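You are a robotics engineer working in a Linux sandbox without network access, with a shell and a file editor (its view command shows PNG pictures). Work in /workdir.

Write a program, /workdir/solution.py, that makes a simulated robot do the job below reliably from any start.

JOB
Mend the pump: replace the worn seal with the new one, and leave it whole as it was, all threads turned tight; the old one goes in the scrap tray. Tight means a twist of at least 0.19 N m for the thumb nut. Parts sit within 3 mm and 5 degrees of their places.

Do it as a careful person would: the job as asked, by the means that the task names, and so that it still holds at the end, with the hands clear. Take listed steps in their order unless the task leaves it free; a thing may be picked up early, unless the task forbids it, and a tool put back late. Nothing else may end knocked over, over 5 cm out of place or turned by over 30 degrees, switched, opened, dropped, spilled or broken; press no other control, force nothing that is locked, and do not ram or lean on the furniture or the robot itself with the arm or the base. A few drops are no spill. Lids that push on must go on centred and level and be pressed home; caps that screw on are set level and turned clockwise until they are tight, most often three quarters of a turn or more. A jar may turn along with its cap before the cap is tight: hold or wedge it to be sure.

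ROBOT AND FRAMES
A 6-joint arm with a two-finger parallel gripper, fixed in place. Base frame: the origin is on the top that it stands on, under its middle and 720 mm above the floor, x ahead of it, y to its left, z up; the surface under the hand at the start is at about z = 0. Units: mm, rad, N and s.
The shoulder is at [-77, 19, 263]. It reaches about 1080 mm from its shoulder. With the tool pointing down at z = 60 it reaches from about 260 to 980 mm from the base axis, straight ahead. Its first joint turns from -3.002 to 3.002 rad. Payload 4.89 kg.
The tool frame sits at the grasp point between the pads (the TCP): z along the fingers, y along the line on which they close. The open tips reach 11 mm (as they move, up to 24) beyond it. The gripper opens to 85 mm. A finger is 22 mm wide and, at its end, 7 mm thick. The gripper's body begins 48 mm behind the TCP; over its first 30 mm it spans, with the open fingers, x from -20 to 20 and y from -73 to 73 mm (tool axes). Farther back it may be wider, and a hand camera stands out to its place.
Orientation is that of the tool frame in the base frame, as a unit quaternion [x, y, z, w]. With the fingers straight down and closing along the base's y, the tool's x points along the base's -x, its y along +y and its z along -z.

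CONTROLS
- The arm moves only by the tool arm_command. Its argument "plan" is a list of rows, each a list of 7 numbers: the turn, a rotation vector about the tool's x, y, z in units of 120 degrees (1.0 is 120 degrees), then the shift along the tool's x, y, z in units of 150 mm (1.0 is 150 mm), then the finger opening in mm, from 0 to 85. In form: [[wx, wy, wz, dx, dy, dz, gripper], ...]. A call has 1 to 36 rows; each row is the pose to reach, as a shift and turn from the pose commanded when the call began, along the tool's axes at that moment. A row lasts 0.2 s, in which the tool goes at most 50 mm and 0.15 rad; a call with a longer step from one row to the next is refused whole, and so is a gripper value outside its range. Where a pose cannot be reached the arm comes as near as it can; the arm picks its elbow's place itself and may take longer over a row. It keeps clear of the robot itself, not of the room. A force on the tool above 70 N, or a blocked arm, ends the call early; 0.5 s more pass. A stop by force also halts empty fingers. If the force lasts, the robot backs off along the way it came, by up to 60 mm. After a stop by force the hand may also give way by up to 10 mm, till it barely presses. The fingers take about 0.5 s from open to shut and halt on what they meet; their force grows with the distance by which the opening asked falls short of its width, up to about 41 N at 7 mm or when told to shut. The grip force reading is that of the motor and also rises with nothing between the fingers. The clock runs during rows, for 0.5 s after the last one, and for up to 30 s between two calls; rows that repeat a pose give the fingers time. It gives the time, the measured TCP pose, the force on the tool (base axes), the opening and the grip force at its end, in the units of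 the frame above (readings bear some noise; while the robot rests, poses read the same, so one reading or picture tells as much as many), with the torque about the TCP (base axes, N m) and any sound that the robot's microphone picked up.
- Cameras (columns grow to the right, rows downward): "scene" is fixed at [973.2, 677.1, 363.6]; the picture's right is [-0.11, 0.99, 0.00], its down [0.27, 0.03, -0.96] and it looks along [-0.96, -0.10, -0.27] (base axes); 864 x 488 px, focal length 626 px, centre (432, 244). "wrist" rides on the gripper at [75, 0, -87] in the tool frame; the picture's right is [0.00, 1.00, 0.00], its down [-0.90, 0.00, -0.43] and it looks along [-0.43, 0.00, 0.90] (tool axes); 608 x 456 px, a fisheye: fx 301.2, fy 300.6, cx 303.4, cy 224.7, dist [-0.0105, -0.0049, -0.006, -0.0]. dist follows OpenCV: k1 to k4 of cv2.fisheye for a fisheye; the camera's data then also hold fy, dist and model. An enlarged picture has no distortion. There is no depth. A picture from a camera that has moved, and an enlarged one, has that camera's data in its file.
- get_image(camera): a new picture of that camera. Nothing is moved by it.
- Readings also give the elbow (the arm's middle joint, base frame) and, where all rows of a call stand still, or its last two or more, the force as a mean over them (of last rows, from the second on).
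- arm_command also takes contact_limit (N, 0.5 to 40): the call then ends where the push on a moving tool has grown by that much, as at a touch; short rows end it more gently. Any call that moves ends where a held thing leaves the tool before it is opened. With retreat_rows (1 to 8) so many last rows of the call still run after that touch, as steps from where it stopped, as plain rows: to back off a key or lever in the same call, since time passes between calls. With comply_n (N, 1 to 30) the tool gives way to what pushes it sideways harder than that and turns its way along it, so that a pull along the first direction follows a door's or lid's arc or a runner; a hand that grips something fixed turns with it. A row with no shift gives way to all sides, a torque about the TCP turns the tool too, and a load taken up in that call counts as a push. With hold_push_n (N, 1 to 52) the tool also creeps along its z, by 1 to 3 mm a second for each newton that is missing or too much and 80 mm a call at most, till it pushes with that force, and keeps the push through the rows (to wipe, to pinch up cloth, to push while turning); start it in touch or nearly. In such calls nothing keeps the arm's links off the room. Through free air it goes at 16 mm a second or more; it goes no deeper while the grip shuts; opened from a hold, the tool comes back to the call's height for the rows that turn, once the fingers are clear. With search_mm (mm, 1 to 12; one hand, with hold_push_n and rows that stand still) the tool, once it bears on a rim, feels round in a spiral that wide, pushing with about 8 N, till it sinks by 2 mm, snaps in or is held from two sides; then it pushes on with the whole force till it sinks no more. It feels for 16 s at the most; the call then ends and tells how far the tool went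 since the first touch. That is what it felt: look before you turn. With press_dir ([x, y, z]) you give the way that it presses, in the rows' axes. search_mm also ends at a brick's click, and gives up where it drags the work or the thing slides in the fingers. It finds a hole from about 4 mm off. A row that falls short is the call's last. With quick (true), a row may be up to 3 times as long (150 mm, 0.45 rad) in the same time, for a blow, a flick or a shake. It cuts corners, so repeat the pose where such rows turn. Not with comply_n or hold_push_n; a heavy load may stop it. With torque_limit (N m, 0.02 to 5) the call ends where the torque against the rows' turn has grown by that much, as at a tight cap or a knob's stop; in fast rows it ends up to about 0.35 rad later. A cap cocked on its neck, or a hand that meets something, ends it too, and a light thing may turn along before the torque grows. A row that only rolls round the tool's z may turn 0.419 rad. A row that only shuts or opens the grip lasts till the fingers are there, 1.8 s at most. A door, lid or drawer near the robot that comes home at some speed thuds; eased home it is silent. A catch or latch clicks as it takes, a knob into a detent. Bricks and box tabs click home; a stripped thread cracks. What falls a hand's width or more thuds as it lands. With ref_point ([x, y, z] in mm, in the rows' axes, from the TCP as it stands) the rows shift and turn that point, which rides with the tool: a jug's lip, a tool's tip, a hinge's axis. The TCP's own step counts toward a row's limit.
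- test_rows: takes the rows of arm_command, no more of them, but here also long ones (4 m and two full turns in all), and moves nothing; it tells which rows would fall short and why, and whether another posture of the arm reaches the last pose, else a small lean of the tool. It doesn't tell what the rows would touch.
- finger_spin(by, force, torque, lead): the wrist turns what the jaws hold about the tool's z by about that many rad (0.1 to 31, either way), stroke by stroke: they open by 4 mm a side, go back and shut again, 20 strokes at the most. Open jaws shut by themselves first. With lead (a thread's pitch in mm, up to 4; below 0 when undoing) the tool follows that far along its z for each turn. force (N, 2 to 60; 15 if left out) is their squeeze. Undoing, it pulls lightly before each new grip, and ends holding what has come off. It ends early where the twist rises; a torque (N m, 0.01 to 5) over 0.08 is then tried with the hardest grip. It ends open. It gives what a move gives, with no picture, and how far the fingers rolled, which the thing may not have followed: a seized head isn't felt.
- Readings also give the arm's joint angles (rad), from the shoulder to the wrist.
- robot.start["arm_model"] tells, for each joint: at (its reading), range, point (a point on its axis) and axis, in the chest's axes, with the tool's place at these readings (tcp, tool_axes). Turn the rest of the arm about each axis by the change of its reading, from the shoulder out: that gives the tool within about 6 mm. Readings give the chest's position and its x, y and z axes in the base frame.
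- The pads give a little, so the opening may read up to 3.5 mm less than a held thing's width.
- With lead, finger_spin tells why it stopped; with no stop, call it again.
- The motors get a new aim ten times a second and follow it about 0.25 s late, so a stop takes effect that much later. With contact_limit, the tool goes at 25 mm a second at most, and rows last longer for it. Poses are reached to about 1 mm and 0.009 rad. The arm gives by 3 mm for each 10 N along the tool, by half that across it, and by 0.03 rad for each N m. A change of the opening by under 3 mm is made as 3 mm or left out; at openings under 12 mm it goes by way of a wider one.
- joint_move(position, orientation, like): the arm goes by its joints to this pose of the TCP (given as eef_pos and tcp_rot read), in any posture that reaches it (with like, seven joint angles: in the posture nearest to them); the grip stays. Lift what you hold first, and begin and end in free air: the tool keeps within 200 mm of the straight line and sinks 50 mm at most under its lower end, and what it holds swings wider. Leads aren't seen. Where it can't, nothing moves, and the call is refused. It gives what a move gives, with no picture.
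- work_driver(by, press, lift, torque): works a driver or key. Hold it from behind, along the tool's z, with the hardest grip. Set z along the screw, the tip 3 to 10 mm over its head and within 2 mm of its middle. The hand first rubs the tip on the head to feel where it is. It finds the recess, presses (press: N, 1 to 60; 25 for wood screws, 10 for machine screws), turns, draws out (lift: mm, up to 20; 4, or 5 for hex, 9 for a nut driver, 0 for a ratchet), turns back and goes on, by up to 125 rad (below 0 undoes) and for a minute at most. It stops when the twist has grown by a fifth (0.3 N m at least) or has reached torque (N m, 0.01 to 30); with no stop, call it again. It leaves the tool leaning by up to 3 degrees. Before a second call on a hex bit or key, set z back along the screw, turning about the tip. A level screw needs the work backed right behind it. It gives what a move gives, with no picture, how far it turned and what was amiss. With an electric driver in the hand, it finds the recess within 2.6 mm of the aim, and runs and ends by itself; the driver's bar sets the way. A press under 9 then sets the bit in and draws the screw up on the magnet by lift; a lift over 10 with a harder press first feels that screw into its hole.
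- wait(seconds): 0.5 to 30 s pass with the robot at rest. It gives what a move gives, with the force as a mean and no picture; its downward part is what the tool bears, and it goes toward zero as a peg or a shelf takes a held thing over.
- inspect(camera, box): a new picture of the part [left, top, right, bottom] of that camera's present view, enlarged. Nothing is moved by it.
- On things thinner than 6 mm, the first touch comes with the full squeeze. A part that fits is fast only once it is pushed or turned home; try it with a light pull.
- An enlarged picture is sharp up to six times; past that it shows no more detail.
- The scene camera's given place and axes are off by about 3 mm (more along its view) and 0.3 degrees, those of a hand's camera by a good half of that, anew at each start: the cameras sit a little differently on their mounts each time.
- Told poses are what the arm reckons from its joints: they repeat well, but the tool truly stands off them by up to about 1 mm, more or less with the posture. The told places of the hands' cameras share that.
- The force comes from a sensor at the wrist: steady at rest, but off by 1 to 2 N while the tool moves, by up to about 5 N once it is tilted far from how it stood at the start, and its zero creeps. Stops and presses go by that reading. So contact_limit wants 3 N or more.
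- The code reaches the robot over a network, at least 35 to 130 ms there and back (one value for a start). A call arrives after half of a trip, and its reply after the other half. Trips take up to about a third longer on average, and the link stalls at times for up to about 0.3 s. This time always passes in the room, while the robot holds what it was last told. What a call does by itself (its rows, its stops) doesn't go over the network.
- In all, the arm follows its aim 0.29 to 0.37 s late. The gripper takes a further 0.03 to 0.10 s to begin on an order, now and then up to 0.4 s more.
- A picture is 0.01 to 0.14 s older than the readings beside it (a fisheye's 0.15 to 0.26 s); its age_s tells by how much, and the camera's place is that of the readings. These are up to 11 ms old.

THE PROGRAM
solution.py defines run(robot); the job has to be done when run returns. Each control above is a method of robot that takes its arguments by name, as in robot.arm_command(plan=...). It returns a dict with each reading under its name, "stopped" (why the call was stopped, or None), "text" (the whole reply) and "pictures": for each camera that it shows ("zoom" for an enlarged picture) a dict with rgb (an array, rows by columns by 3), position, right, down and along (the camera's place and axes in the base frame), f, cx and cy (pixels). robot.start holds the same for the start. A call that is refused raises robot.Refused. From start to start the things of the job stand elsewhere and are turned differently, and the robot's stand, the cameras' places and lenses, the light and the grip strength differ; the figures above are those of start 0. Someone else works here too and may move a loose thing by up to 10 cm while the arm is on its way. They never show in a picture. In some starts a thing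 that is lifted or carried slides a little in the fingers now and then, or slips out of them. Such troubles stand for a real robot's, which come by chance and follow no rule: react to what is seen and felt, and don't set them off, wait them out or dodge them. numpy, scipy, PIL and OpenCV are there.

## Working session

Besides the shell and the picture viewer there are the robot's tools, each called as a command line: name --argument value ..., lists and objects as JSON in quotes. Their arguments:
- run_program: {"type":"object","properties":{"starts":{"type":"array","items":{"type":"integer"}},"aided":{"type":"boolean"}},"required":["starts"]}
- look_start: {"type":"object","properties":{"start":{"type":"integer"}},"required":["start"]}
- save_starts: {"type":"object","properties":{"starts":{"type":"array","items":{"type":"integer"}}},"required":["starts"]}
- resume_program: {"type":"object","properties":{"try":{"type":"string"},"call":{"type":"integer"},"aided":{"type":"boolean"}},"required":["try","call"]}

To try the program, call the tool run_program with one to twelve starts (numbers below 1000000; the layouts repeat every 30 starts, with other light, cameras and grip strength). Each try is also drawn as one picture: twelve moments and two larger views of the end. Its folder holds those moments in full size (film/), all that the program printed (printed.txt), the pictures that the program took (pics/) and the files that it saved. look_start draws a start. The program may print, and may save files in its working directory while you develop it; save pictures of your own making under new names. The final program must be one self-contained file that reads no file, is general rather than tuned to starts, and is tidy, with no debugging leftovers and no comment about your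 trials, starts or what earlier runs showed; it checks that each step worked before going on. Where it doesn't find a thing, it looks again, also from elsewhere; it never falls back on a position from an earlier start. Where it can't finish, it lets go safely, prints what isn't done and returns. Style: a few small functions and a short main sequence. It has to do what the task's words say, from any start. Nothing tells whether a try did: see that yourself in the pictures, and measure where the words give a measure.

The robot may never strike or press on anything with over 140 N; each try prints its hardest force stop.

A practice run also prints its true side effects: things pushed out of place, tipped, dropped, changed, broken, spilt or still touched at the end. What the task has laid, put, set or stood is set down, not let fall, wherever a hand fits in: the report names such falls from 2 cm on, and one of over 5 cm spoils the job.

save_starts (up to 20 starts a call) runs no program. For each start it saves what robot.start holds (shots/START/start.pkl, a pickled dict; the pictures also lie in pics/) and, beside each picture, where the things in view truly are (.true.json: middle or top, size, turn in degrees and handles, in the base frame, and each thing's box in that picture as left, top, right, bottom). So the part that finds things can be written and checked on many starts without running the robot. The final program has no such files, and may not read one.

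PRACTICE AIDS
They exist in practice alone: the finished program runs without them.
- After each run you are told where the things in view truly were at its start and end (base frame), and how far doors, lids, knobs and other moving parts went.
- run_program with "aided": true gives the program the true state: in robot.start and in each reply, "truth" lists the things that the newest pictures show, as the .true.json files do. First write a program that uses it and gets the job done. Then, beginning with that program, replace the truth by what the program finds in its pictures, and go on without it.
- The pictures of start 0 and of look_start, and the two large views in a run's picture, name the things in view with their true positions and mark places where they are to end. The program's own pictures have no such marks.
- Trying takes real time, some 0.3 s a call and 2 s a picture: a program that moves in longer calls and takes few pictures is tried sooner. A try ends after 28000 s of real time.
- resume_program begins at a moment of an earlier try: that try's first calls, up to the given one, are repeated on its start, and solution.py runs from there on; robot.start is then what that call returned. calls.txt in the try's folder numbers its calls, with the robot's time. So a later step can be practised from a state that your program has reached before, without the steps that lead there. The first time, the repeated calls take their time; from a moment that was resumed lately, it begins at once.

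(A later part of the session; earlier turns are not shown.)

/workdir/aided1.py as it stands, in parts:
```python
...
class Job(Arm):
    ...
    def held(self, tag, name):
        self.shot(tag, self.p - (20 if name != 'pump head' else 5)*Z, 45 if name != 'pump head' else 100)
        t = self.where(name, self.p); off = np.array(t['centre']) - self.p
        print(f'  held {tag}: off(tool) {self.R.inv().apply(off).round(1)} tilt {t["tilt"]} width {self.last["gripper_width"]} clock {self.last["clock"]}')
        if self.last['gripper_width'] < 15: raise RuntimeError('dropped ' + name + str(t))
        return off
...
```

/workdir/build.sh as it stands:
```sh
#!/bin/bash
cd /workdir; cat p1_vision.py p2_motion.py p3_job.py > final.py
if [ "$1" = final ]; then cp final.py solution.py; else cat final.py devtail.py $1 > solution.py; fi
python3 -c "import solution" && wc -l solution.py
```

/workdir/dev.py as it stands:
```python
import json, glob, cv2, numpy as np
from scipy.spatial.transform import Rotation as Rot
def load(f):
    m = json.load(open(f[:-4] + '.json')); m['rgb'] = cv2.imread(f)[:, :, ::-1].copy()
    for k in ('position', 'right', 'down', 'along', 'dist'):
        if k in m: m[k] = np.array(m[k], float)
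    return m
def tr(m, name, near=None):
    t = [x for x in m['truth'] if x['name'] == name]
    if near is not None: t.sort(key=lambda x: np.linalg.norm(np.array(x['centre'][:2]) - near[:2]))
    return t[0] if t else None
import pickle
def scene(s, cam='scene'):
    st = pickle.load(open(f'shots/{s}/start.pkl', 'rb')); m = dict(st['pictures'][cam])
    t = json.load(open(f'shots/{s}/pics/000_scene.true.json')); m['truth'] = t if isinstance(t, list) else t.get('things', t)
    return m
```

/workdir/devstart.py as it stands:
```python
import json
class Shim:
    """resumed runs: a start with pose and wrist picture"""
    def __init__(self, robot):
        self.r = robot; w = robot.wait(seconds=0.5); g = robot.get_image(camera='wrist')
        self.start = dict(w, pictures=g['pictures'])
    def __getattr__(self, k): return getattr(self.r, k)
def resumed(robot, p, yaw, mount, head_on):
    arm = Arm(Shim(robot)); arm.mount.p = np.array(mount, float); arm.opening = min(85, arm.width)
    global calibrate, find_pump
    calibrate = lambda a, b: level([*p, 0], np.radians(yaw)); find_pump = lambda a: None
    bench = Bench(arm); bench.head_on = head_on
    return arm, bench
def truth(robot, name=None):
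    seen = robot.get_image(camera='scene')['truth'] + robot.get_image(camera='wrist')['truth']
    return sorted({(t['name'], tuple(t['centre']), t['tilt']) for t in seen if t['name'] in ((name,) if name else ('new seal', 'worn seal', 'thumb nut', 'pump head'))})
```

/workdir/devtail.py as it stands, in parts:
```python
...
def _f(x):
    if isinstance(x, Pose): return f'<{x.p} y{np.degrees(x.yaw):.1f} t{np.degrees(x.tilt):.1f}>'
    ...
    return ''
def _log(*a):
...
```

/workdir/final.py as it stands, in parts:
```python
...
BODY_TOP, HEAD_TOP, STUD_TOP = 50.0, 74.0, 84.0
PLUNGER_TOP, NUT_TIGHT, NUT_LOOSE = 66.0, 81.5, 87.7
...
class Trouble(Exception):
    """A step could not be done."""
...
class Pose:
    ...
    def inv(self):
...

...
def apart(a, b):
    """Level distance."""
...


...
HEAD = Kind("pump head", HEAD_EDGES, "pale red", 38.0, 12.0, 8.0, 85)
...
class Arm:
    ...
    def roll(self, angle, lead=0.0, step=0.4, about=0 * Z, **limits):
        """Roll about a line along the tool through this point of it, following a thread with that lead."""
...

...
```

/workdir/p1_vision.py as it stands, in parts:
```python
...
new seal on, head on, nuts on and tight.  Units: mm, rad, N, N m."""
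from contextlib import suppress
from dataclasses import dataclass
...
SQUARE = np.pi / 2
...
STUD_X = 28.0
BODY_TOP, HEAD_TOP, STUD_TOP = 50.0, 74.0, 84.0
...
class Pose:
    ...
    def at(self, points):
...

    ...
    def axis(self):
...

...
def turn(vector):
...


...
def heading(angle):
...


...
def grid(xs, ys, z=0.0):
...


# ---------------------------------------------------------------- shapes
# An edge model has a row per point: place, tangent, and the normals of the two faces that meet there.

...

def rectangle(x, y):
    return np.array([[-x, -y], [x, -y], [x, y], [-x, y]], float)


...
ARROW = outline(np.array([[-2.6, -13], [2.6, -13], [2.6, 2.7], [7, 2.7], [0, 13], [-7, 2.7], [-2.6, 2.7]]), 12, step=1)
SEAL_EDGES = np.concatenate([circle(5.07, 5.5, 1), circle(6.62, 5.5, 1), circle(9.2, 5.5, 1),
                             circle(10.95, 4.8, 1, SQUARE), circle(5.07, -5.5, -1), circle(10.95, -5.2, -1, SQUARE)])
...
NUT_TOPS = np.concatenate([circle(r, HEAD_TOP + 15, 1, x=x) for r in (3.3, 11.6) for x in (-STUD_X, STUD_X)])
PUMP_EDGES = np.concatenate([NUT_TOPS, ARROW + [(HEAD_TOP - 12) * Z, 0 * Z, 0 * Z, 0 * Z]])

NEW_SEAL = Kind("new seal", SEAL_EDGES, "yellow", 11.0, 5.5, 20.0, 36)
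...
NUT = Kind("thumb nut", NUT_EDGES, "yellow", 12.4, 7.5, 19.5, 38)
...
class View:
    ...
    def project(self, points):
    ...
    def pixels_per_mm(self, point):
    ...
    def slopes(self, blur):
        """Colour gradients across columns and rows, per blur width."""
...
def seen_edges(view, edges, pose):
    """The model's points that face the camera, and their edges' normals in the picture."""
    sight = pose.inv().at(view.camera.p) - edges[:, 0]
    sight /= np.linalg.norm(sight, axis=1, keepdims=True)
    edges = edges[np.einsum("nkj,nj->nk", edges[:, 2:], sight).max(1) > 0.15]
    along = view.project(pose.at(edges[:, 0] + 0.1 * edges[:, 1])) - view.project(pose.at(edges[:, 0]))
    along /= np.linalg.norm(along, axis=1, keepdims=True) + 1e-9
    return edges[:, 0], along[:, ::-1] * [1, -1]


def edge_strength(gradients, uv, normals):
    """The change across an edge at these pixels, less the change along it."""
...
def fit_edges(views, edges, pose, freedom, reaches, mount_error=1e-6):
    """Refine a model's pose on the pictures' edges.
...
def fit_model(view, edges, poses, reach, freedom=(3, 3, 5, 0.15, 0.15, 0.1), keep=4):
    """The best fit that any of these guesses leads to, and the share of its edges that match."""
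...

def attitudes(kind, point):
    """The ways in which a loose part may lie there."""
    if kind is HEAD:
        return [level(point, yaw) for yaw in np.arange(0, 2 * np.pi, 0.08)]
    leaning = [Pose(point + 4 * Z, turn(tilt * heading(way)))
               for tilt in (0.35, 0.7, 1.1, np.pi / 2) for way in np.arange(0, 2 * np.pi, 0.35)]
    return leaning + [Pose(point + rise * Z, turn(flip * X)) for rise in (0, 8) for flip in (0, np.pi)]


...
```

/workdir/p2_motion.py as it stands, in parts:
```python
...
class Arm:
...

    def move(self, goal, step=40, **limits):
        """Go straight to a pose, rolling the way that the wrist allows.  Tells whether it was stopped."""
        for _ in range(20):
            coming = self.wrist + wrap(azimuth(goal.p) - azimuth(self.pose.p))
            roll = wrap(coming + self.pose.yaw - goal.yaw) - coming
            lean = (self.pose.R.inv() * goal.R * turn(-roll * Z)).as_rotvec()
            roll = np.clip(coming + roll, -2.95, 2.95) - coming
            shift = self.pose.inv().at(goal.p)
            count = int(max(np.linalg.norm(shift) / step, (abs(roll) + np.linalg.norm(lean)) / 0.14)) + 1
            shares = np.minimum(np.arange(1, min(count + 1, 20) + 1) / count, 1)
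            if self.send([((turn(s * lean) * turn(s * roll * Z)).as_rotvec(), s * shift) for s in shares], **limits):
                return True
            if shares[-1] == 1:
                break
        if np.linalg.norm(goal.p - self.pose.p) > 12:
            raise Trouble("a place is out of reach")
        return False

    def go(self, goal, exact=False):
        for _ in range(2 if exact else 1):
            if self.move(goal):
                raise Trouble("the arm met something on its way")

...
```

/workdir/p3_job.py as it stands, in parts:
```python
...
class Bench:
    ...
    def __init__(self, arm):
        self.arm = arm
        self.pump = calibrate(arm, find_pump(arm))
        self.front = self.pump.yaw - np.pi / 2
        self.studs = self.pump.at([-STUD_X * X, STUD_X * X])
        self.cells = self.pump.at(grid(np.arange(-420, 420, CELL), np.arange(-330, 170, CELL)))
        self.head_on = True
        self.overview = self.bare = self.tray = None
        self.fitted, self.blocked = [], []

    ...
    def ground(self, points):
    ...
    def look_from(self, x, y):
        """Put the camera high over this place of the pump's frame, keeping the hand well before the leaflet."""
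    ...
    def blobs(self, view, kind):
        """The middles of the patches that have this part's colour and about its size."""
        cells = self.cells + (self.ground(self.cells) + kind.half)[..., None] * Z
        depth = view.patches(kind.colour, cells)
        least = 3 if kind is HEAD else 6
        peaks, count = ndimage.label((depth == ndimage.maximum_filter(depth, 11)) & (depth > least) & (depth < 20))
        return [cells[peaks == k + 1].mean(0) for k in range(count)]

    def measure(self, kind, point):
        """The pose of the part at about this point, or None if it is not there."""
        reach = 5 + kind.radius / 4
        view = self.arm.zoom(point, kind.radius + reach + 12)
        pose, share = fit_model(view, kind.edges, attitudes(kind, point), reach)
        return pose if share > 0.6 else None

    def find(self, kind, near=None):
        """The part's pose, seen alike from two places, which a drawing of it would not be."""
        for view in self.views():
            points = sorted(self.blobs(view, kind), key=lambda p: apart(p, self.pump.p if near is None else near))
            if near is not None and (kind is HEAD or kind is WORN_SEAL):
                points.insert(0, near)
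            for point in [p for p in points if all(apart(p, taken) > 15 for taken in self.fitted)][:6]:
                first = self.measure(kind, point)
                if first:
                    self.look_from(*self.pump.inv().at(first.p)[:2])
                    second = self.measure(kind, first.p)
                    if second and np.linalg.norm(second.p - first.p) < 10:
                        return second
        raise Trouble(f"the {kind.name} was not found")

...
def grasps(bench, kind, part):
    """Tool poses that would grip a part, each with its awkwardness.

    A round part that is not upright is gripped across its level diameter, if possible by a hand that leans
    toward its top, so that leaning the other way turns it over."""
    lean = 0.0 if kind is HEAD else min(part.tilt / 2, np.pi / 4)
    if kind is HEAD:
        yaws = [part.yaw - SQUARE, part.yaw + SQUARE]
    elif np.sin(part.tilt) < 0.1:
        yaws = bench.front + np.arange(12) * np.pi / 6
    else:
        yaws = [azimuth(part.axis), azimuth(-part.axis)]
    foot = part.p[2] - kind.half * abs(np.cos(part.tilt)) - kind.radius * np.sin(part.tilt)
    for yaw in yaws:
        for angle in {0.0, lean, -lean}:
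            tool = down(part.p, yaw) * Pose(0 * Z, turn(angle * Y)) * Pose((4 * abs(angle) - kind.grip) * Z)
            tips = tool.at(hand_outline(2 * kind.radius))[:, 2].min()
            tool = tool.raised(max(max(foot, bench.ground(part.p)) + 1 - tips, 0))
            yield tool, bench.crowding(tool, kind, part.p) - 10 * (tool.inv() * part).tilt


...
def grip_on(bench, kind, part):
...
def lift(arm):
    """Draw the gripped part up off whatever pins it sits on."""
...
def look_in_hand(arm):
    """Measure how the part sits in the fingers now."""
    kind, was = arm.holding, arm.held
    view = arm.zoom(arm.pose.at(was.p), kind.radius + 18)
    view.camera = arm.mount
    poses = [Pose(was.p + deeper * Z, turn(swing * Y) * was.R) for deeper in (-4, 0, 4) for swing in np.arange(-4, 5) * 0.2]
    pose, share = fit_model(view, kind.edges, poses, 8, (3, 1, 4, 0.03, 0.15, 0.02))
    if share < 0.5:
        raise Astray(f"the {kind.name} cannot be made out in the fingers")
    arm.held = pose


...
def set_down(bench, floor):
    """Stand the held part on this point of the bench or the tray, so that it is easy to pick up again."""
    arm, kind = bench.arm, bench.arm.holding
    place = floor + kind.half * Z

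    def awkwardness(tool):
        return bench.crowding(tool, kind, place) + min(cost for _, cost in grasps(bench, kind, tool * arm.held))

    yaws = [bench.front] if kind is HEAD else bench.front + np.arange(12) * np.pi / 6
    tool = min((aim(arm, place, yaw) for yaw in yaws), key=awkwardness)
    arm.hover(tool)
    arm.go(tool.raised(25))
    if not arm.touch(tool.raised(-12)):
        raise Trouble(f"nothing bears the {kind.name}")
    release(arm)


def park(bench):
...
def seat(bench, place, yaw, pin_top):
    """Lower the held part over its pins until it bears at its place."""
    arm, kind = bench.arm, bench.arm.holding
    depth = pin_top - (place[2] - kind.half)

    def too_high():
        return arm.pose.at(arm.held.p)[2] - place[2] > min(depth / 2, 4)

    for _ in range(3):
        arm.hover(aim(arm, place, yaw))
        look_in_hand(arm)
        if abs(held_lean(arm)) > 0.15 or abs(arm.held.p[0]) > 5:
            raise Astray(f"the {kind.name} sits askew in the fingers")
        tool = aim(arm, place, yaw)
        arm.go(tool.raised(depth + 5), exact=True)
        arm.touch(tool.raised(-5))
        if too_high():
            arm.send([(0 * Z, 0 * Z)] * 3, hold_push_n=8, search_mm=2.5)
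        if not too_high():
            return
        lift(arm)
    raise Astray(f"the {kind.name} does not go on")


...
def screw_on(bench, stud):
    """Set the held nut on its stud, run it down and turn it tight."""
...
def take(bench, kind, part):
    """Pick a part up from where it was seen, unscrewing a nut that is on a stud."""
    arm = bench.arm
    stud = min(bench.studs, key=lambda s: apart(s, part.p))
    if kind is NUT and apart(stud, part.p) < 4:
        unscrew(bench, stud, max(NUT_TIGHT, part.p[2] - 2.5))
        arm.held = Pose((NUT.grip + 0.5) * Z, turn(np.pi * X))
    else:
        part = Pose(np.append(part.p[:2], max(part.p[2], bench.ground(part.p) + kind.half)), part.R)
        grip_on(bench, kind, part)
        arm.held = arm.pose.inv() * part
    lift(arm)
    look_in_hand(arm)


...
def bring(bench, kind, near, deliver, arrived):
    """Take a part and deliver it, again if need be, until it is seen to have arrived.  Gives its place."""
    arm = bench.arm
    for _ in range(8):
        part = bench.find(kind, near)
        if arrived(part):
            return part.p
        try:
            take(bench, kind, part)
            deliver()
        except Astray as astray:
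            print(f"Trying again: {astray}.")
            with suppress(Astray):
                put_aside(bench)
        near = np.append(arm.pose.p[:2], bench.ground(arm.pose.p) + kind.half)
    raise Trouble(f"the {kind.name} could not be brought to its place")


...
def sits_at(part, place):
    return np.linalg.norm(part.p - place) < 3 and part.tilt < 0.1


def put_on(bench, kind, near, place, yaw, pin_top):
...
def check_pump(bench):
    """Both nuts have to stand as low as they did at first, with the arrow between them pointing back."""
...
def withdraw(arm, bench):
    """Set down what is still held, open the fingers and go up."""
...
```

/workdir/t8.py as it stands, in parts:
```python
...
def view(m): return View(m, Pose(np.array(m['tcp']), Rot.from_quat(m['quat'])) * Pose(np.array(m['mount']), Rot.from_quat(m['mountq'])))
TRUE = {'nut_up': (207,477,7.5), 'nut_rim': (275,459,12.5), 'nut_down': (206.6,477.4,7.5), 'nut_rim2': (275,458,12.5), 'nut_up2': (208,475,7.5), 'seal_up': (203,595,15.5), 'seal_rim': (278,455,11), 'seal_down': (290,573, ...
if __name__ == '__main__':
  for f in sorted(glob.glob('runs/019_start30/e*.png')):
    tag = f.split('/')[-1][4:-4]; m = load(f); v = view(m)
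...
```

```bash
cd /workdir && python3 - <<'E'
s=open('p1_vision.py').read()
a=s.index('# An edge model has'); b=s.index('def rectangle(')
s=s[:a]+'''# An edge model has a row per point: place, tangent and two normals.  With equal normals the edge shows
# whenever its face does; with unequal ones only as an outline, when one face is turned away.

def circle(radius, z, normals=((0, 1), (0, 1)), x=0.0, n=48):
    """The normals are given as (outward, upward)."""
    out = np.array([heading(a) for a in np.arange(n) * 2 * np.pi / n])
    return np.stack([radius * out + [x, 0, z], np.cross(Z, out), *(r * out + up * Z for r, up in normals)], 1)


def turned(profile, top_rings, foot_rings):
    """A round part: the (radius, z) corners of its outline from the top down, and the radii of rings on its ends."""
    profile = np.array(profile, float)
    (_, top), (radius, shoulder), (_, hip), (_, foot) = profile[[0, 1, 2, -1]]
    normals = [(0, 1), *(np.diff(profile, axis=0)[:, ::-1] * [-1, 1]), (0, -1)]
    wall = [[radius * heading(a) + z * Z, Z, heading(a - np.pi / 48), heading(a + np.pi / 48)]
            for a in np.arange(48) * np.pi / 24 for z in np.arange(hip + 0.5, shoulder, 1.2)]
    return np.concatenate([wall] + [circle(*corner, normals[k:k + 2]) for k, corner in enumerate(profile)]
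                          + [circle(r, top) for r in top_rings] + [circle(r, foot, [(0, -1)] * 2) for r in foot_rings])


def outline(corners, z, step=2.0):
    rows = []
    for a, b in zip(corners, np.roll(corners, -1, 0)):
        length = np.hypot(*(b - a))
        along = np.append(b - a, 0) / length
        rows += [[np.append(a, z) + s * along, along, Z, Z] for s in np.arange(step / 2, length, step)]
    return np.array(rows)


'''+s[b:]
a=s.index('SEAL_EDGES ='); b=s.index('PUMP_EDGES =')
s=s[:a]+'''SEAL_EDGES = turned([(10.4, 5.5), (11, 4.9), (11, -4.9), (10.4, -5.5)], (5.07, 6.62, 9.2), (5.07,))
NUT_EDGES = turned([(11.6, 7.5), (12.3, 6.7), (12.3, -2.3), (7.9, -7.5)], (3.3, 11.6), (3.3, 7.9))
HEAD_EDGES = np.concatenate([outline(rectangle(38, 18), 12), ARROW,
                             circle(3.6, 12, x=-STUD_X, n=24), circle(3.6, 12, x=STUD_X, n=24)])
NUT_TOPS = np.concatenate([circle(r, HEAD_TOP + 15, x=x) for r in (3.3, 11.6) for x in (-STUD_X, STUD_X)])
'''+s[b:]
s=s.replace('''    edges = edges[np.einsum("nkj,nj->nk", edges[:, 2:], sight).max(1) > 0.15]
''','''    a, b = np.einsum("nkj,nj->kn", edges[:, 2:], sight)
    edges = edges[(a * b < 0) | ((a == b) & (a > 0.15))]
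''')
s=s.replace("for way in np.arange(0, 2 * np.pi, 0.35)]","for way in np.arange(0, 2 * np.pi, 0.2)]")
open('p1_vision.py','w').write(s)
E
python3 t8.py; python3 t1.py | tail -12
```

```text
nut_up_side        err [ 1.9 -1.2 -0.8] tilt   1.1 az  -152 q 0.88 t 0.46 | flip0:   71 0.84 flip3:    7 0.45 | other tilt 178 q 0.29
nut_up_front       err [ 1.8 -0.8 -0.5] tilt   1.1 az   139 q 0.87 t 0.40 | flip0:   73 0.85 flip3:    5 0.43 | other tilt 174 q 0.35
nut_up_above       err [ 1.7 -0.6 -0.8] tilt   2.2 az   -19 q 0.77 t 0.34 | flip0:   56 0.79 flip3:   38 0.67 | other tilt 26 q 0.20
nut_rim_side       err [ 2.4 -0.5  1. ] tilt  89.9 az  -165 q 0.61 t 0.37 | flip0:  -26 0.24 flip3:  -32 0.20 | other tilt 65 q 0.33
nut_rim_front      err [ 2.3 -1.3  3.2] tilt  89.3 az  -164 q 0.79 t 0.38 | flip0:  -20 0.27 flip3:  -26 0.24 | other tilt 3 q 0.32
nut_rim_above      err [ 2.  -0.4  2.9] tilt  90.9 az  -164 q 0.97 t 0.34 | flip0:  -20 0.26 flip3:  -19 0.27 | other tilt 42 q 0.32
nut_down_side      err [ 1.4 -0.6 -2.4] tilt 179.7 az  -111 q 0.77 t 0.37 | flip0:   29 0.58 flip3:   60 0.78 | other tilt 24 q 0.30
nut_down_front     err [ 2.3 -0.3  3. ] tilt  11.1 az   -43 q 0.70 t 0.38 | flip0:   35 0.62 flip3:   62 0.79 | other tilt 22 q 0.39
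nut_down_above     err [ 3.1 -0.6 -4.3] tilt   1.6 az    42 q 0.69 t 0.36 | flip0:   52 0.76 flip3:   24 0.57 | other tilt 39 q 0.33
nut_rim2_side      err [2.4 0.1 2. ] tilt  90.0 az    15 q 0.87 t 0.38 | flip0:  -32 0.20 flip3:  -31 0.20 | other tilt 42 q 0.27
nut_rim2_front     err [ 2.5 -0.6  1.7] tilt  89.8 az    15 q 0.92 t 0.39 | flip0:  -30 0.21 flip3:  -18 0.29 | other tilt 92 q 0.40
nut_rim2_above     err [ 2.2 -0.6  2.7] tilt  89.7 az    15 q 0.95 t 0.37 | flip0:  -18 0.27 flip3:  -20 0.26 | other tilt 13 q 0.34
nut_up2_side       err [ 2.2 -0.6 -1.7] tilt   1.3 az  -166 q 0.86 t 0.43 | flip0:   69 0.83 flip3:    7 0.45 | other tilt 41 q 0.25
nut_up2_front      err [ 2.1 -0.1 -1.4] tilt   1.1 az   137 q 0.88 t 0.44 | flip0:   76 0.88 flip3:    9 0.46 | other tilt 171 q 0.38
nut_up2_above      err [ 2.3 -0.5 -0.9] tilt   1.3 az  -139 q 0.79 t 0.41 | flip0:   54 0.78 flip3:   37 0.66 | other tilt 25 q 0.21
seal_up_side       err [ 1.8 -0.9 -1.3] tilt   0.8 az  -125 q 0.91 t 0.49 | flip0:   95 0.85 flip3:   61 0.95 | other tilt 21 q 0.36
seal_up_front      err [ 1.8 -0.3 -1.4] tilt   0.6 az   155 q 0.84 t 0.54 | flip0:   84 0.80 flip3:   61 0.95 | other tilt 26 q 0.31
seal_up_above      err [ 2.1 -0.5  0.6] tilt   2.3 az  -180 q 0.90 t 0.43 | flip0:   93 0.89 flip3:   58 1.00 | other tilt 177 q 0.42
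seal_rim_side      err [ 1.5 -1.3 -2.7] tilt  90.0 az  -167 q 0.58 t 0.46 | flip0:  -63 0.10 flip3:  -33 0.10 | other tilt 91 q 0.46
seal_rim_front     err [ 1.7 -0.  -2.8] tilt  90.0 az    13 q 0.94 t 0.45 | flip0:  -63 0.10 flip3:  -28 0.15 | other tilt 89 q 0.27
seal_rim_above     err [ 1.8 -0.4  0.1] tilt  90.0 az    13 q 0.97 t 0.43 | flip0:  -59 0.09 flip3:  -25 0.14 | other tilt 91 q 0.53
seal_down_side     err [ 1.  -1.2 -1.4] tilt   1.7 az    51 q 0.50 t 0.45 | flip0:   16 0.48 flip3:   56 0.90 | other tilt 29 q 0.39
seal_down_front    err [ 1.7 -0.1 -1.3] tilt   1.2 az   -48 q 0.51 t 0.43 | flip0:   24 0.52 flip3:   62 0.96 | other tilt 26 q 0.34
seal_down_above    err [ 1.8 -0.7 -0.3] tilt 179.6 az  -179 q 0.92 t 0.42 | flip0:   -7 0.37 flip3:   58 0.92 | other tilt 4 q 0.37
seal_rim2_side     err [ 1.5 -0.8 -1.9] tilt  89.9 az   -14 q 0.94 t 0.44 | flip0:  -55 0.14 flip3:  -33 0.11 | other tilt 92 q 0.37
seal_rim2_front    err [ 1.4  0.5 -4.5] tilt  89.1 az   -14 q 0.75 t 0.44 | flip0:  -50 0.16 flip3:  -32 0.12 | other tilt 93 q 0.56
seal_rim2_above    err [ 1.8 -0.4 -2.8] tilt  88.2 az   -14 q 0.97 t 0.41 | flip0:  -62 0.08 flip3:  -25 0.14 | other tilt 65 q 0.17
seal_up2_side      err [ 1.1 -0.7 -1.3] tilt   0.6 az  -134 q 0.95 t 0.45 | flip0:  108 0.92 flip3:   65 0.98 | other tilt 37 q 0.43
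seal_up2_front     err [ 1.5  0.  -2.1] tilt   0.8 az   119 q 0.92 t 0.43 | flip0:  108 0.92 flip3:   63 0.96 | other tilt 19 q 0.30
seal_up2_above     err [1.8 0.  0.5] tilt   1.0 az   -98 q 0.95 t 0.42 | flip0:  114 0.95 flip3:   67 1.00 | other tilt 177 q 0.38
hand thumb nut         43 med [-0.16 -0.1  20.05 -0.7   0.08  0.91] sd [1.07 0.7  0.62 0.67 0.58 0.11] q 0.19 0.95
head_on                11 med [-0.13  0.06  0.31  0.23  0.02  0.91] sd [0.32 0.31 0.2  0.21 0.2  0.02] q 0.86 0.94
hand pump head         22 med [-0.05 -0.06  9.82  0.21 -0.09  0.84] sd [0.73 0.12 0.65 0.27 0.22 0.02] q 0.8 0.88
worn_on                6 med [ 0.03 -0.02  0.01  0.4  -0.16  0.79] sd [0.24 0.24 0.13 0.28 0.18 0.02] q 0.77 0.82
hand worn seal         12 med [-0.8  -0.08 20.65  0.44 -0.12  0.86] sd [0.5  0.11 0.41 0.49 0.17 0.06] q 0.78 0.95
near_newseal           7 med [-0.27  0.16 -0.09 -0.43 -0.07  0.97] sd [ 1.62  2.71  1.51  5.77 16.93  0.34] q 0.0 0.98
cross near_newseal     7 med [ 0.    0.   -0.93 20.8   0.    0.41] sd [ 0.    0.    2.89 29.81  0.    0.14] q 0.0 0.44
hand new seal          11 med [-0.56 -0.05 21.    0.04 -0.1   0.86] sd [1.64 1.11 0.29 0.35 0.19 0.2 ] q 0.21 0.95
seal_on                5 med [ 0.45  0.12 -0.02 -0.45 -0.08  0.8 ] sd [0.16 0.19 0.3  0.26 0.22 0.01] q 0.79 0.82
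near_pumphead          5 med [-0.13 -0.03  0.3   0.25  0.26  0.92] sd [0.7  0.19 0.17 0.3  0.31 0.02] q 0.89 0.93
near_thumbnut          10 med [ 0.3  -0.01  0.28 -1.45 -0.11  0.95] sd [0.65 0.4  0.21 0.27 0.31 0.01] q 0.93 0.95
cross near_thumbnut    10 med [ 0.    0.    4.53 89.46  0.    0.25] sd [ 0.    0.    1.72 33.08  0.    0.05] q 0.13 0.28
```

```bash
cd /workdir && cat > t9.py <<'E'
from t8 import *
import p1_vision as V, sys
def bg(base, scale):
    def best_guesses(view, edges, poses, reach, keep):
        gradients = view.slopes(max(1.0, 0.35 * view.pixels_per_mm(poses[0].p)))
        steps = np.arange(-reach, reach + 0.1, 0.7)
        shifts = grid(steps, steps).reshape(-1, 3)
        ranked = []
        for pose in poses:
            points, normals = (a[::3] for a in seen_edges(view, edges, pose))
            if len(points):
                slide = view.project(pose.p + shifts) - view.project(pose.p)
                strength = edge_strength(gradients, view.project(pose.at(points)) + slide[:, None], normals[None])
                score = (np.clip(strength / scale, 0, 1) - base).sum(1)
                ranked.append((score.max(), Pose(pose.p + shifts[score.argmax()], pose.R)))
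        return [pose for _, pose in sorted(ranked, key=lambda r: -r[0])[:keep]]
    return best_guesses
rng = np.random.default_rng(0)
data = []
for f in sorted(glob.glob('runs/019_start30/e*.png')):
    tag = f.split('/')[-1][4:-4]
    if 'hand' in tag or 'above' in tag: continue
    for k in range(3):
        kind = NUT if 'nut' in tag else NEW_SEAL
        c = np.array(TRUE[tag.rsplit('_', 1)[0]], float); g = c + [2, -.5, 0] + np.append(rng.uniform(-3, 3, 2), 0); g[2] = kind.half + 10 * (c[2] > 15)
        data.append((tag, view(load(f)), kind, g, 0 if '_up' in tag else 180 if 'down' in tag else 90))
for base, scale, keep in ((.25, 4, 4), (.4, 4, 4), (.4, 2.5, 4), (.4, 4, 10), (.55, 2.5, 6)):
    V.best_guesses = bg(base, scale); bad = []; qs = []
    for tag, v, kind, g, t in data:
        p, q = V.fit_model(v, kind.edges, attitudes(kind, g), 8, keep=keep); qs.append(q)
        if abs(np.degrees(p.tilt) - t) > 10 or q < .6: bad.append(f'{tag}:{np.degrees(p.tilt):.0f}/{q:.2f}')
    print(base, scale, keep, len(bad), 'of', len(data), np.mean(qs).round(3), bad, flush=True)
E
python3 t9.py
```

```text
0.25 4 4 11 of 60 0.796 ['nut_down_front:11/0.68', 'nut_down_front:11/0.70', 'nut_down_front:11/0.67', 'seal_rim_side:92/0.54', 'seal_rim_side:90/0.58', 'seal_down_side:6/0.43', 'seal_down_side:2/0.50', 'seal_down_front:1/0.51', 'seal_down_front:1/0.51', 'seal_down_front:10/0.37', 'seal_rim2_side:89/0.58']
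0.4 4 4 6 of 60 0.836 ['nut_down_front:11/0.68', 'nut_down_front:11/0.70', 'nut_down_front:11/0.67', 'seal_rim_side:86/0.56', 'seal_rim_side:90/0.58', 'seal_rim2_side:89/0.58']
0.4 2.5 4 12 of 60 0.8 ['nut_down_side:1/0.63', 'nut_down_side:1/0.59', 'nut_down_front:12/0.67', 'nut_down_front:2/0.66', 'nut_down_front:11/0.67', 'seal_rim_side:92/0.54', 'seal_rim_side:90/0.59', 'seal_down_side:2/0.50', 'seal_down_front:13/0.53', 'seal_down_front:15/0.43', 'seal_down_front:1/0.51', 'seal_rim2_side:89/0.58']
0.4 4 10 6 of 60 0.838 ['nut_down_front:11/0.70', 'nut_down_front:11/0.70', 'nut_down_front:11/0.68', 'seal_rim_side:86/0.56', 'seal_rim_side:90/0.58', 'seal_rim2_side:89/0.58']
0.55 2.5 6 6 of 60 0.836 ['nut_down_front:12/0.67', 'nut_down_front:12/0.67', 'nut_down_front:11/0.67', 'seal_rim_side:86/0.56', 'seal_rim_side:90/0.59', 'seal_rim2_side:89/0.58']
```

```bash
cd /workdir && python3 - <<'E'
s=open('p1_vision.py').read()
a=s.index('def best_guesses('); b=s.index('def attitudes(')
s=s[:a]+'''def best_guesses(view, edges, poses, reach):
    """Slide each guessed pose across the picture; of each tilt, the few whose edges match best."""
    gradients = view.slopes(max(1.0, 0.35 * view.pixels_per_mm(poses[0].p)))
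    steps = np.arange(-reach, reach + 0.1, 0.7)
    shifts = grid(steps, steps).reshape(-1, 3)
    ranked = defaultdict(list)
    for pose in poses:
        points, normals = (a[::3] for a in seen_edges(view, edges, pose))
        slide = view.project(pose.p + shifts) - view.project(pose.p)
        strength = edge_strength(gradients, view.project(pose.at(points)) + slide[:, None], normals[None])
        score = (np.clip(strength / 4, 0, 1) - 0.4).sum(1)
        ranked[round(pose.tilt / 0.35)].append((score.max(), Pose(pose.p + shifts[score.argmax()], pose.R)))
    return [pose for alike in ranked.values() for _, pose in sorted(alike, key=lambda r: -r[0])[:3]]


def fit_model(view, edges, poses, reach, freedom=(3, 3, 5, 0.15, 0.15, 0.1)):
    """The best fit that any of these guesses leads to, and the share of its edges that match."""
    fits = [fit_edges([view], edges, pose, freedom, (0.8, 0.6, 0.6, 0.35, 0.35))
            for pose in best_guesses(view, edges, poses, reach)]
    pose, matched, _ = max(fits, key=lambda fit: np.sum(fit[1] - 0.4))
    return pose, matched.sum() / max(len(matched), 60)


'''+s[b:]
s=s.replace("from contextlib import suppress","from collections import defaultdict\nfrom contextlib import suppress")
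s=s.replace("for tilt in (0.35, 0.7, 1.1, np.pi / 2)","for tilt in (0.35, 0.7, 1.05, SQUARE, 2.4)")
open('p1_vision.py','w').write(s)
E
cat > t10.py <<'E'
from t8 import *
rng = np.random.default_rng(0); bad = []; qs = []; t0 = time.time(); n = 0
for f in sorted(glob.glob('runs/019_start30/e*.png')):
    tag = f.split('/')[-1][4:-4]; kind = NUT if 'nut' in tag else NEW_SEAL; m = load(f); v = view(m)
    if 'hand' in tag:
        v.camera = Pose(np.array(m['mount']), Rot.from_quat(m['mountq']))
        was = Pose(np.array(m['held'][0]), Rot.from_quat(m['held'][1]))
        poses = [Pose(was.p + deeper * Z, turn(swing * Y) * was.R) for deeper in (-4, 0, 4) for swing in np.arange(-16, 16) * np.pi / 16]
        p, q = fit_model(v, kind.edges, poses, 8, (3, 1, 4, 0.03, 0.15, 0.02))
        L = lambda h: np.degrees(np.arctan2(-h.axis[0], -h.axis[2])).round()
        print(tag, 'was', was.p, L(was), 'fit', p.p, L(p), round(q, 2)); continue
    for k in range(2):
        c = np.array(TRUE[tag.rsplit('_', 1)[0]], float); g = c + [2, -.5, 0] + np.append(rng.uniform(-3, 3, 2), 0); g[2] = kind.half + 10 * (c[2] > 15)
        t = 0 if '_up' in tag else 180 if 'down' in tag else 90
        p, q = fit_model(v, kind.edges, attitudes(kind, g), 8); qs.append(q); n += 1
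        if abs(np.degrees(p.tilt) - t) > 6 or q < .6: bad.append(f'{tag}:{np.degrees(p.tilt):.0f}/{q:.2f}')
print(len(bad), n, np.mean(qs), bad, (time.time() - t0) / n)
E
python3 t10.py
```

```text
nut_hand_to_rim was [-5.4  0.  20.7] 135.0 fit [-4.9 -0.2 21.5] -45.0 0.91
nut_hand_to_down was [-1.5  0.2 18.7] 45.0 fit [-2.9 -0.1 21.3] -135.0 0.8
nut_hand_to_rim2 was [-4.4  0.6 20.9] 135.0 fit [-4.1 -0.2 22.6] 135.0 0.75
nut_hand_to_up2 was [-0.8 -0.2 17.2] 45.0 fit [-1.6 -0.1 18.9] 43.0 0.91
seal_hand_to_rim was [-5.1 -0.3 22.6] 135.0 fit [-4.7 -0.2 22.8] -45.0 0.85
seal_hand_to_down was [-2.1  0.3 18.5] 45.0 fit [-3.7 -0.1 21.4] 44.0 0.9
seal_hand_to_rim2 was [-5.8  0.1 23.5] 135.0 fit [-5.5 -0.1 24.1] 136.0 0.89
seal_hand_to_up2 was [-1.8  0.  18.3] 45.0 fit [-4.2 -0.2 22.1] -136.0 0.93
5 60 0.8525361569992872 ['nut_down_above:3/0.74', 'nut_down_above:2/0.77', 'seal_rim_side:92/0.54', 'seal_rim_side:90/0.58', 'seal_rim2_side:89/0.58'] 0.7345102667808533
```

```bash
cd /workdir && python3 - <<'E'
def sub(f, a, b):
    s=open(f).read(); assert s.count(a)==1,(f,a,s.count(a)); open(f,'w').write(s.replace(a,b))
f='p3_job.py'
sub(f,"self.overview = self.bare = self.tray = None","self.overview = self.bare = self.tray = self.left = None")
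sub(f,"least = 3 if kind is HEAD else 6","least = 3 if kind is HEAD else 4.5")
sub(f,"return pose if share > 0.6 else None","""if share < 0.52:
            return None
        if self.left and apart(pose.p, self.left.p) < 20 and pose.axis @ self.left.axis < -0.8:
            return pose * Pose(0 * Z, turn(np.pi * X))    # its ends were told apart better in the fingers
        return pose""")
sub(f,"""                    self.look_from(*self.pump.inv().at(first.p)[:2])
""","""                    x, y, _ = self.pump.inv().at(first.p)
                    self.look_from(x + np.copysign(100, x), y)
""")
sub(f,"""    lean = 0.0 if kind is HEAD else min(part.tilt / 2, np.pi / 4)
""","""    lean = min(part.tilt / 2, np.pi / 4) * (part.tilt > 0.2 and kind in (NUT, NEW_SEAL))
""")
sub(f,"elif np.sin(part.tilt) < 0.1:","elif np.sin(part.tilt) < 0.2:")
sub(f,"""    poses = [Pose(was.p + deeper * Z, turn(swing * Y) * was.R) for deeper in (-4, 0, 4) for swing in np.arange(-4, 5) * 0.2]
""","""    swings = np.arange(-4, 5) * 0.2
    if kind is not HEAD and abs(was.axis @ (arm.mount.p - was.p)) > 60:     # an end faces the camera: which one?
        swings = np.append(swings, swings + np.pi)
    poses = [Pose(was.p + deeper * Z, turn(swing * Y) * was.R) for deeper in (-4, 0, 4) for swing in swings]
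""")
sub(f,"""        raise Trouble(f"nothing bears the {kind.name}")
""","""        raise Trouble(f"nothing bears the {kind.name}")
    bench.left = arm.pose * arm.held
""")
sub(f,"""    def too_high():
        return arm.pose.at(arm.held.p)[2] - place[2] > min(depth / 2, 4)

""","""    slack = min(depth / 2, 4)

    def gap():
        return arm.pose.at(arm.held.p)[2] - place[2]

""")
sub(f,"""- kind.half)

    slack""","""- kind.half)
    slack""")
sub(f,"""        if too_high():
            arm.send""","""        if gap() > slack:
            arm.send""")
sub(f,"if not too_high():","if -3 < gap() < slack:")
sub(f,"apart(stud, part.p) < 4:","apart(stud, part.p) < 6:")
sub(f,"""    for _ in range(8):
        part = bench.find""","""    for _ in range(20):
        part = bench.find""")
sub(f,"return np.linalg.norm(part.p - place) < 3 and part.tilt < 0.1","return apart(part.p, place) < 5 and abs(part.p[2] - place[2]) < 4.5 and part.tilt < 0.3")
sub('p2_motion.py',"            if self.move(goal):","            if self.move(goal, 20 if self.holding else 40):")
sub('p2_motion.py',"def move(self, goal, step=40, **limits)","def move(self, goal, step, **limits)")
E
cat > d4.py <<'E'
def upset(bench, kind, p, times):
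    arm = bench.arm; part = bench.find(kind, np.array(p, float)); part.p[2] = bench.ground(part.p) + kind.half; part.R = turn(np.pi * X)
    for k in range(times):
        grip_on(bench, kind, part); arm.held = arm.pose.inv() * part; lift(arm); park(bench)
        part = bench.left; bench.left = None; seen = bench.find(kind, part.p); part.p = np.append(seen.p[:2], kind.radius)
        _log('UPSET', kind.name, _f(seen))
def run(robot):
    arm, bench = resumed(robot, (162.6, 615.1), 44.9, (76.7, 1.1, -89.4), False)
    upset(bench, NUT, (207, 477, 7.5), 2); upset(bench, NUT, (254, 524, 7.5), 1); upset(bench, NEW_SEAL, (203, 595, 15), 2)
    _log('=== upset done')
    seal_seat = bench.pump.at((BODY_TOP + NEW_SEAL.half) * Z); head_seat = bench.pump.at((BODY_TOP + HEAD.half) * Z)
    put_on(bench, NEW_SEAL, None, seal_seat, bench.front - np.pi / 2, PLUNGER_TOP)
    put_on(bench, HEAD, np.array([346, 524, 12.]), head_seat, bench.front, STUD_TOP)
    bench.head_on = True
    for stud in bench.studs:
        bring(bench, NUT, None, lambda: screw_on(bench, stud), lambda part: sits_at(part, stud + NUT_TIGHT * Z))
        bench.fitted.append(stud)
    check_pump(bench); withdraw(arm, bench)
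E
./build.sh "devstart.py d4.py"
```

```text
995 solution.py
```

resume_program --try "014_start30" --call 200

```text
start 30: the program crashed; ended at 740 s after 263 calls; force stops 0; side effects: pp head is still touched; picture: runs/020_start30/film.png
truly, at the start (base frame, mm): new seal middle [203.0, 595.0, 16.0], turned 133.0 degrees; pump head middle [163.0, 615.0, 62.0], turned 45.0 degrees; thumb nut middle [143.0, 595.0, 82.0], turned 45.0 degrees; thumb nut middle [182.0, 635.0, 82.0], turned 45.0 degrees; scrap top [332.0, 757.0, 4.0], turned 42.0 degrees; seal rest middle [50.0, 445.0, 7.0], turned 49.0 degrees; vacuum gauge middle [-122.0, 274.0, 27.0], turned 45.0 degrees
truly, at the end (base frame, mm): new seal middle [162.0, 615.0, 56.0], turned -179.0 degrees; pump head middle [346.0, 525.0, 115.0], turned 46.0 degrees; thumb nut middle [274.0, 459.0, 13.0], turned -76.0 degrees; thumb nut middle [203.0, 477.0, 8.0], turned -41.0 degrees; worn seal middle [335.0, 755.0, 10.0], turned 105.0 degrees; scrap top [332.0, 757.0, 4.0], turned 42.0 degrees; scrap tray middle [332.0, 757.0, 11.0], turned 42.0 degrees; seal rest middle [50.0, 445.0, 7.0], turned 49.0 degrees; leaflet middle [-13.0, 782.0, 133.0], turned 49.0 degrees
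Trying again: the new seal sits askew in the fingers.
Trying again: the new seal sits askew in the fingers.
Traceback (most recent call last):
  File "solution.py", line 990, in run
    put_on(bench, HEAD, np.array([346, 524, 12.]), head_seat, bench.front, STUD_TOP)
    ~~~~~~^^^^^^^^^^^^^^^^^^^^^^^^^^^^^^^^^^^^^^^^^^^^^^^^^^^^^^^^^^^^^^^^^^^^^^^^^^
  File "solution.py", line 858, in put_on
    bring(bench, kind, near, deliver,
    ~~~~~^^^^^^^^^^^^^^^^^^^^^^^^^^^^
  File "solution.py", line 940, in g
    try: r = fn(*a, **k)
             ~~^^^^^^^^^
  File "solution.py", line 835, in bring
    take(bench, kind, part)
    ~~~~^^^^^^^^^^^^^^^^^^^
  File "solution.py", line 818, in take
    look_in_hand(arm)
    ~~~~~~~~~~~~^^^^^
  File "solution.py", line 940, in g
    try: r = fn(*a, **k)
             ~~^^^^^^^^^
  File "solution.py", line 660, in look_in_hand
    pose, share = fit_model(view, kind.edges, poses, 8, (3, 1, 4, 0.03, 0.15, 0.02))
                  ~~~~~~~~~^^^^^^^^^^^^^^^^^^^^^^^^^^^^^^^^^^^^^^^^^^^^^^^^^^^^^^^^^
  File "solution.py", line 940, in g
    try: r = fn(*a, **k)
             ~~^^^^^^^^^
  File "solution.py", line 303, in fit_model
    for pose in best_guesses(view, edges, poses, reach)]
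                ~~~~~~~~~~~~^^^^^^^^^^^^^^^^^^^^^^^^^^^
  File "solution.py", line 294, in best_guesses
    strength = edge_strength(gradients, view.project(pose.at(points)) + slide[:, None], normals[None])
  File "solution.py", line 230, in edge_strength
    gx, gy = (pick_pixels(g, uv) for g in gradients)
    ^^^^^^
  File "solution.py", line 230, in <genexpr>
    gx, gy = (pick_pixels(g, uv) for g in gradients)
              ~~~~~~~~~~~^^^^^^^
  File "solution.py", line 213, in pick_pixels
    values = cv2.remap(image, rows, None, cv2.INTER_LINEAR)
cv2.error: OpenCV(4.12.0) /io/opencv/modules/imgproc/src/imgwarp.cpp:1703: error: (-215:Assertion failed) !_map1.empty() in function 'remap'
```

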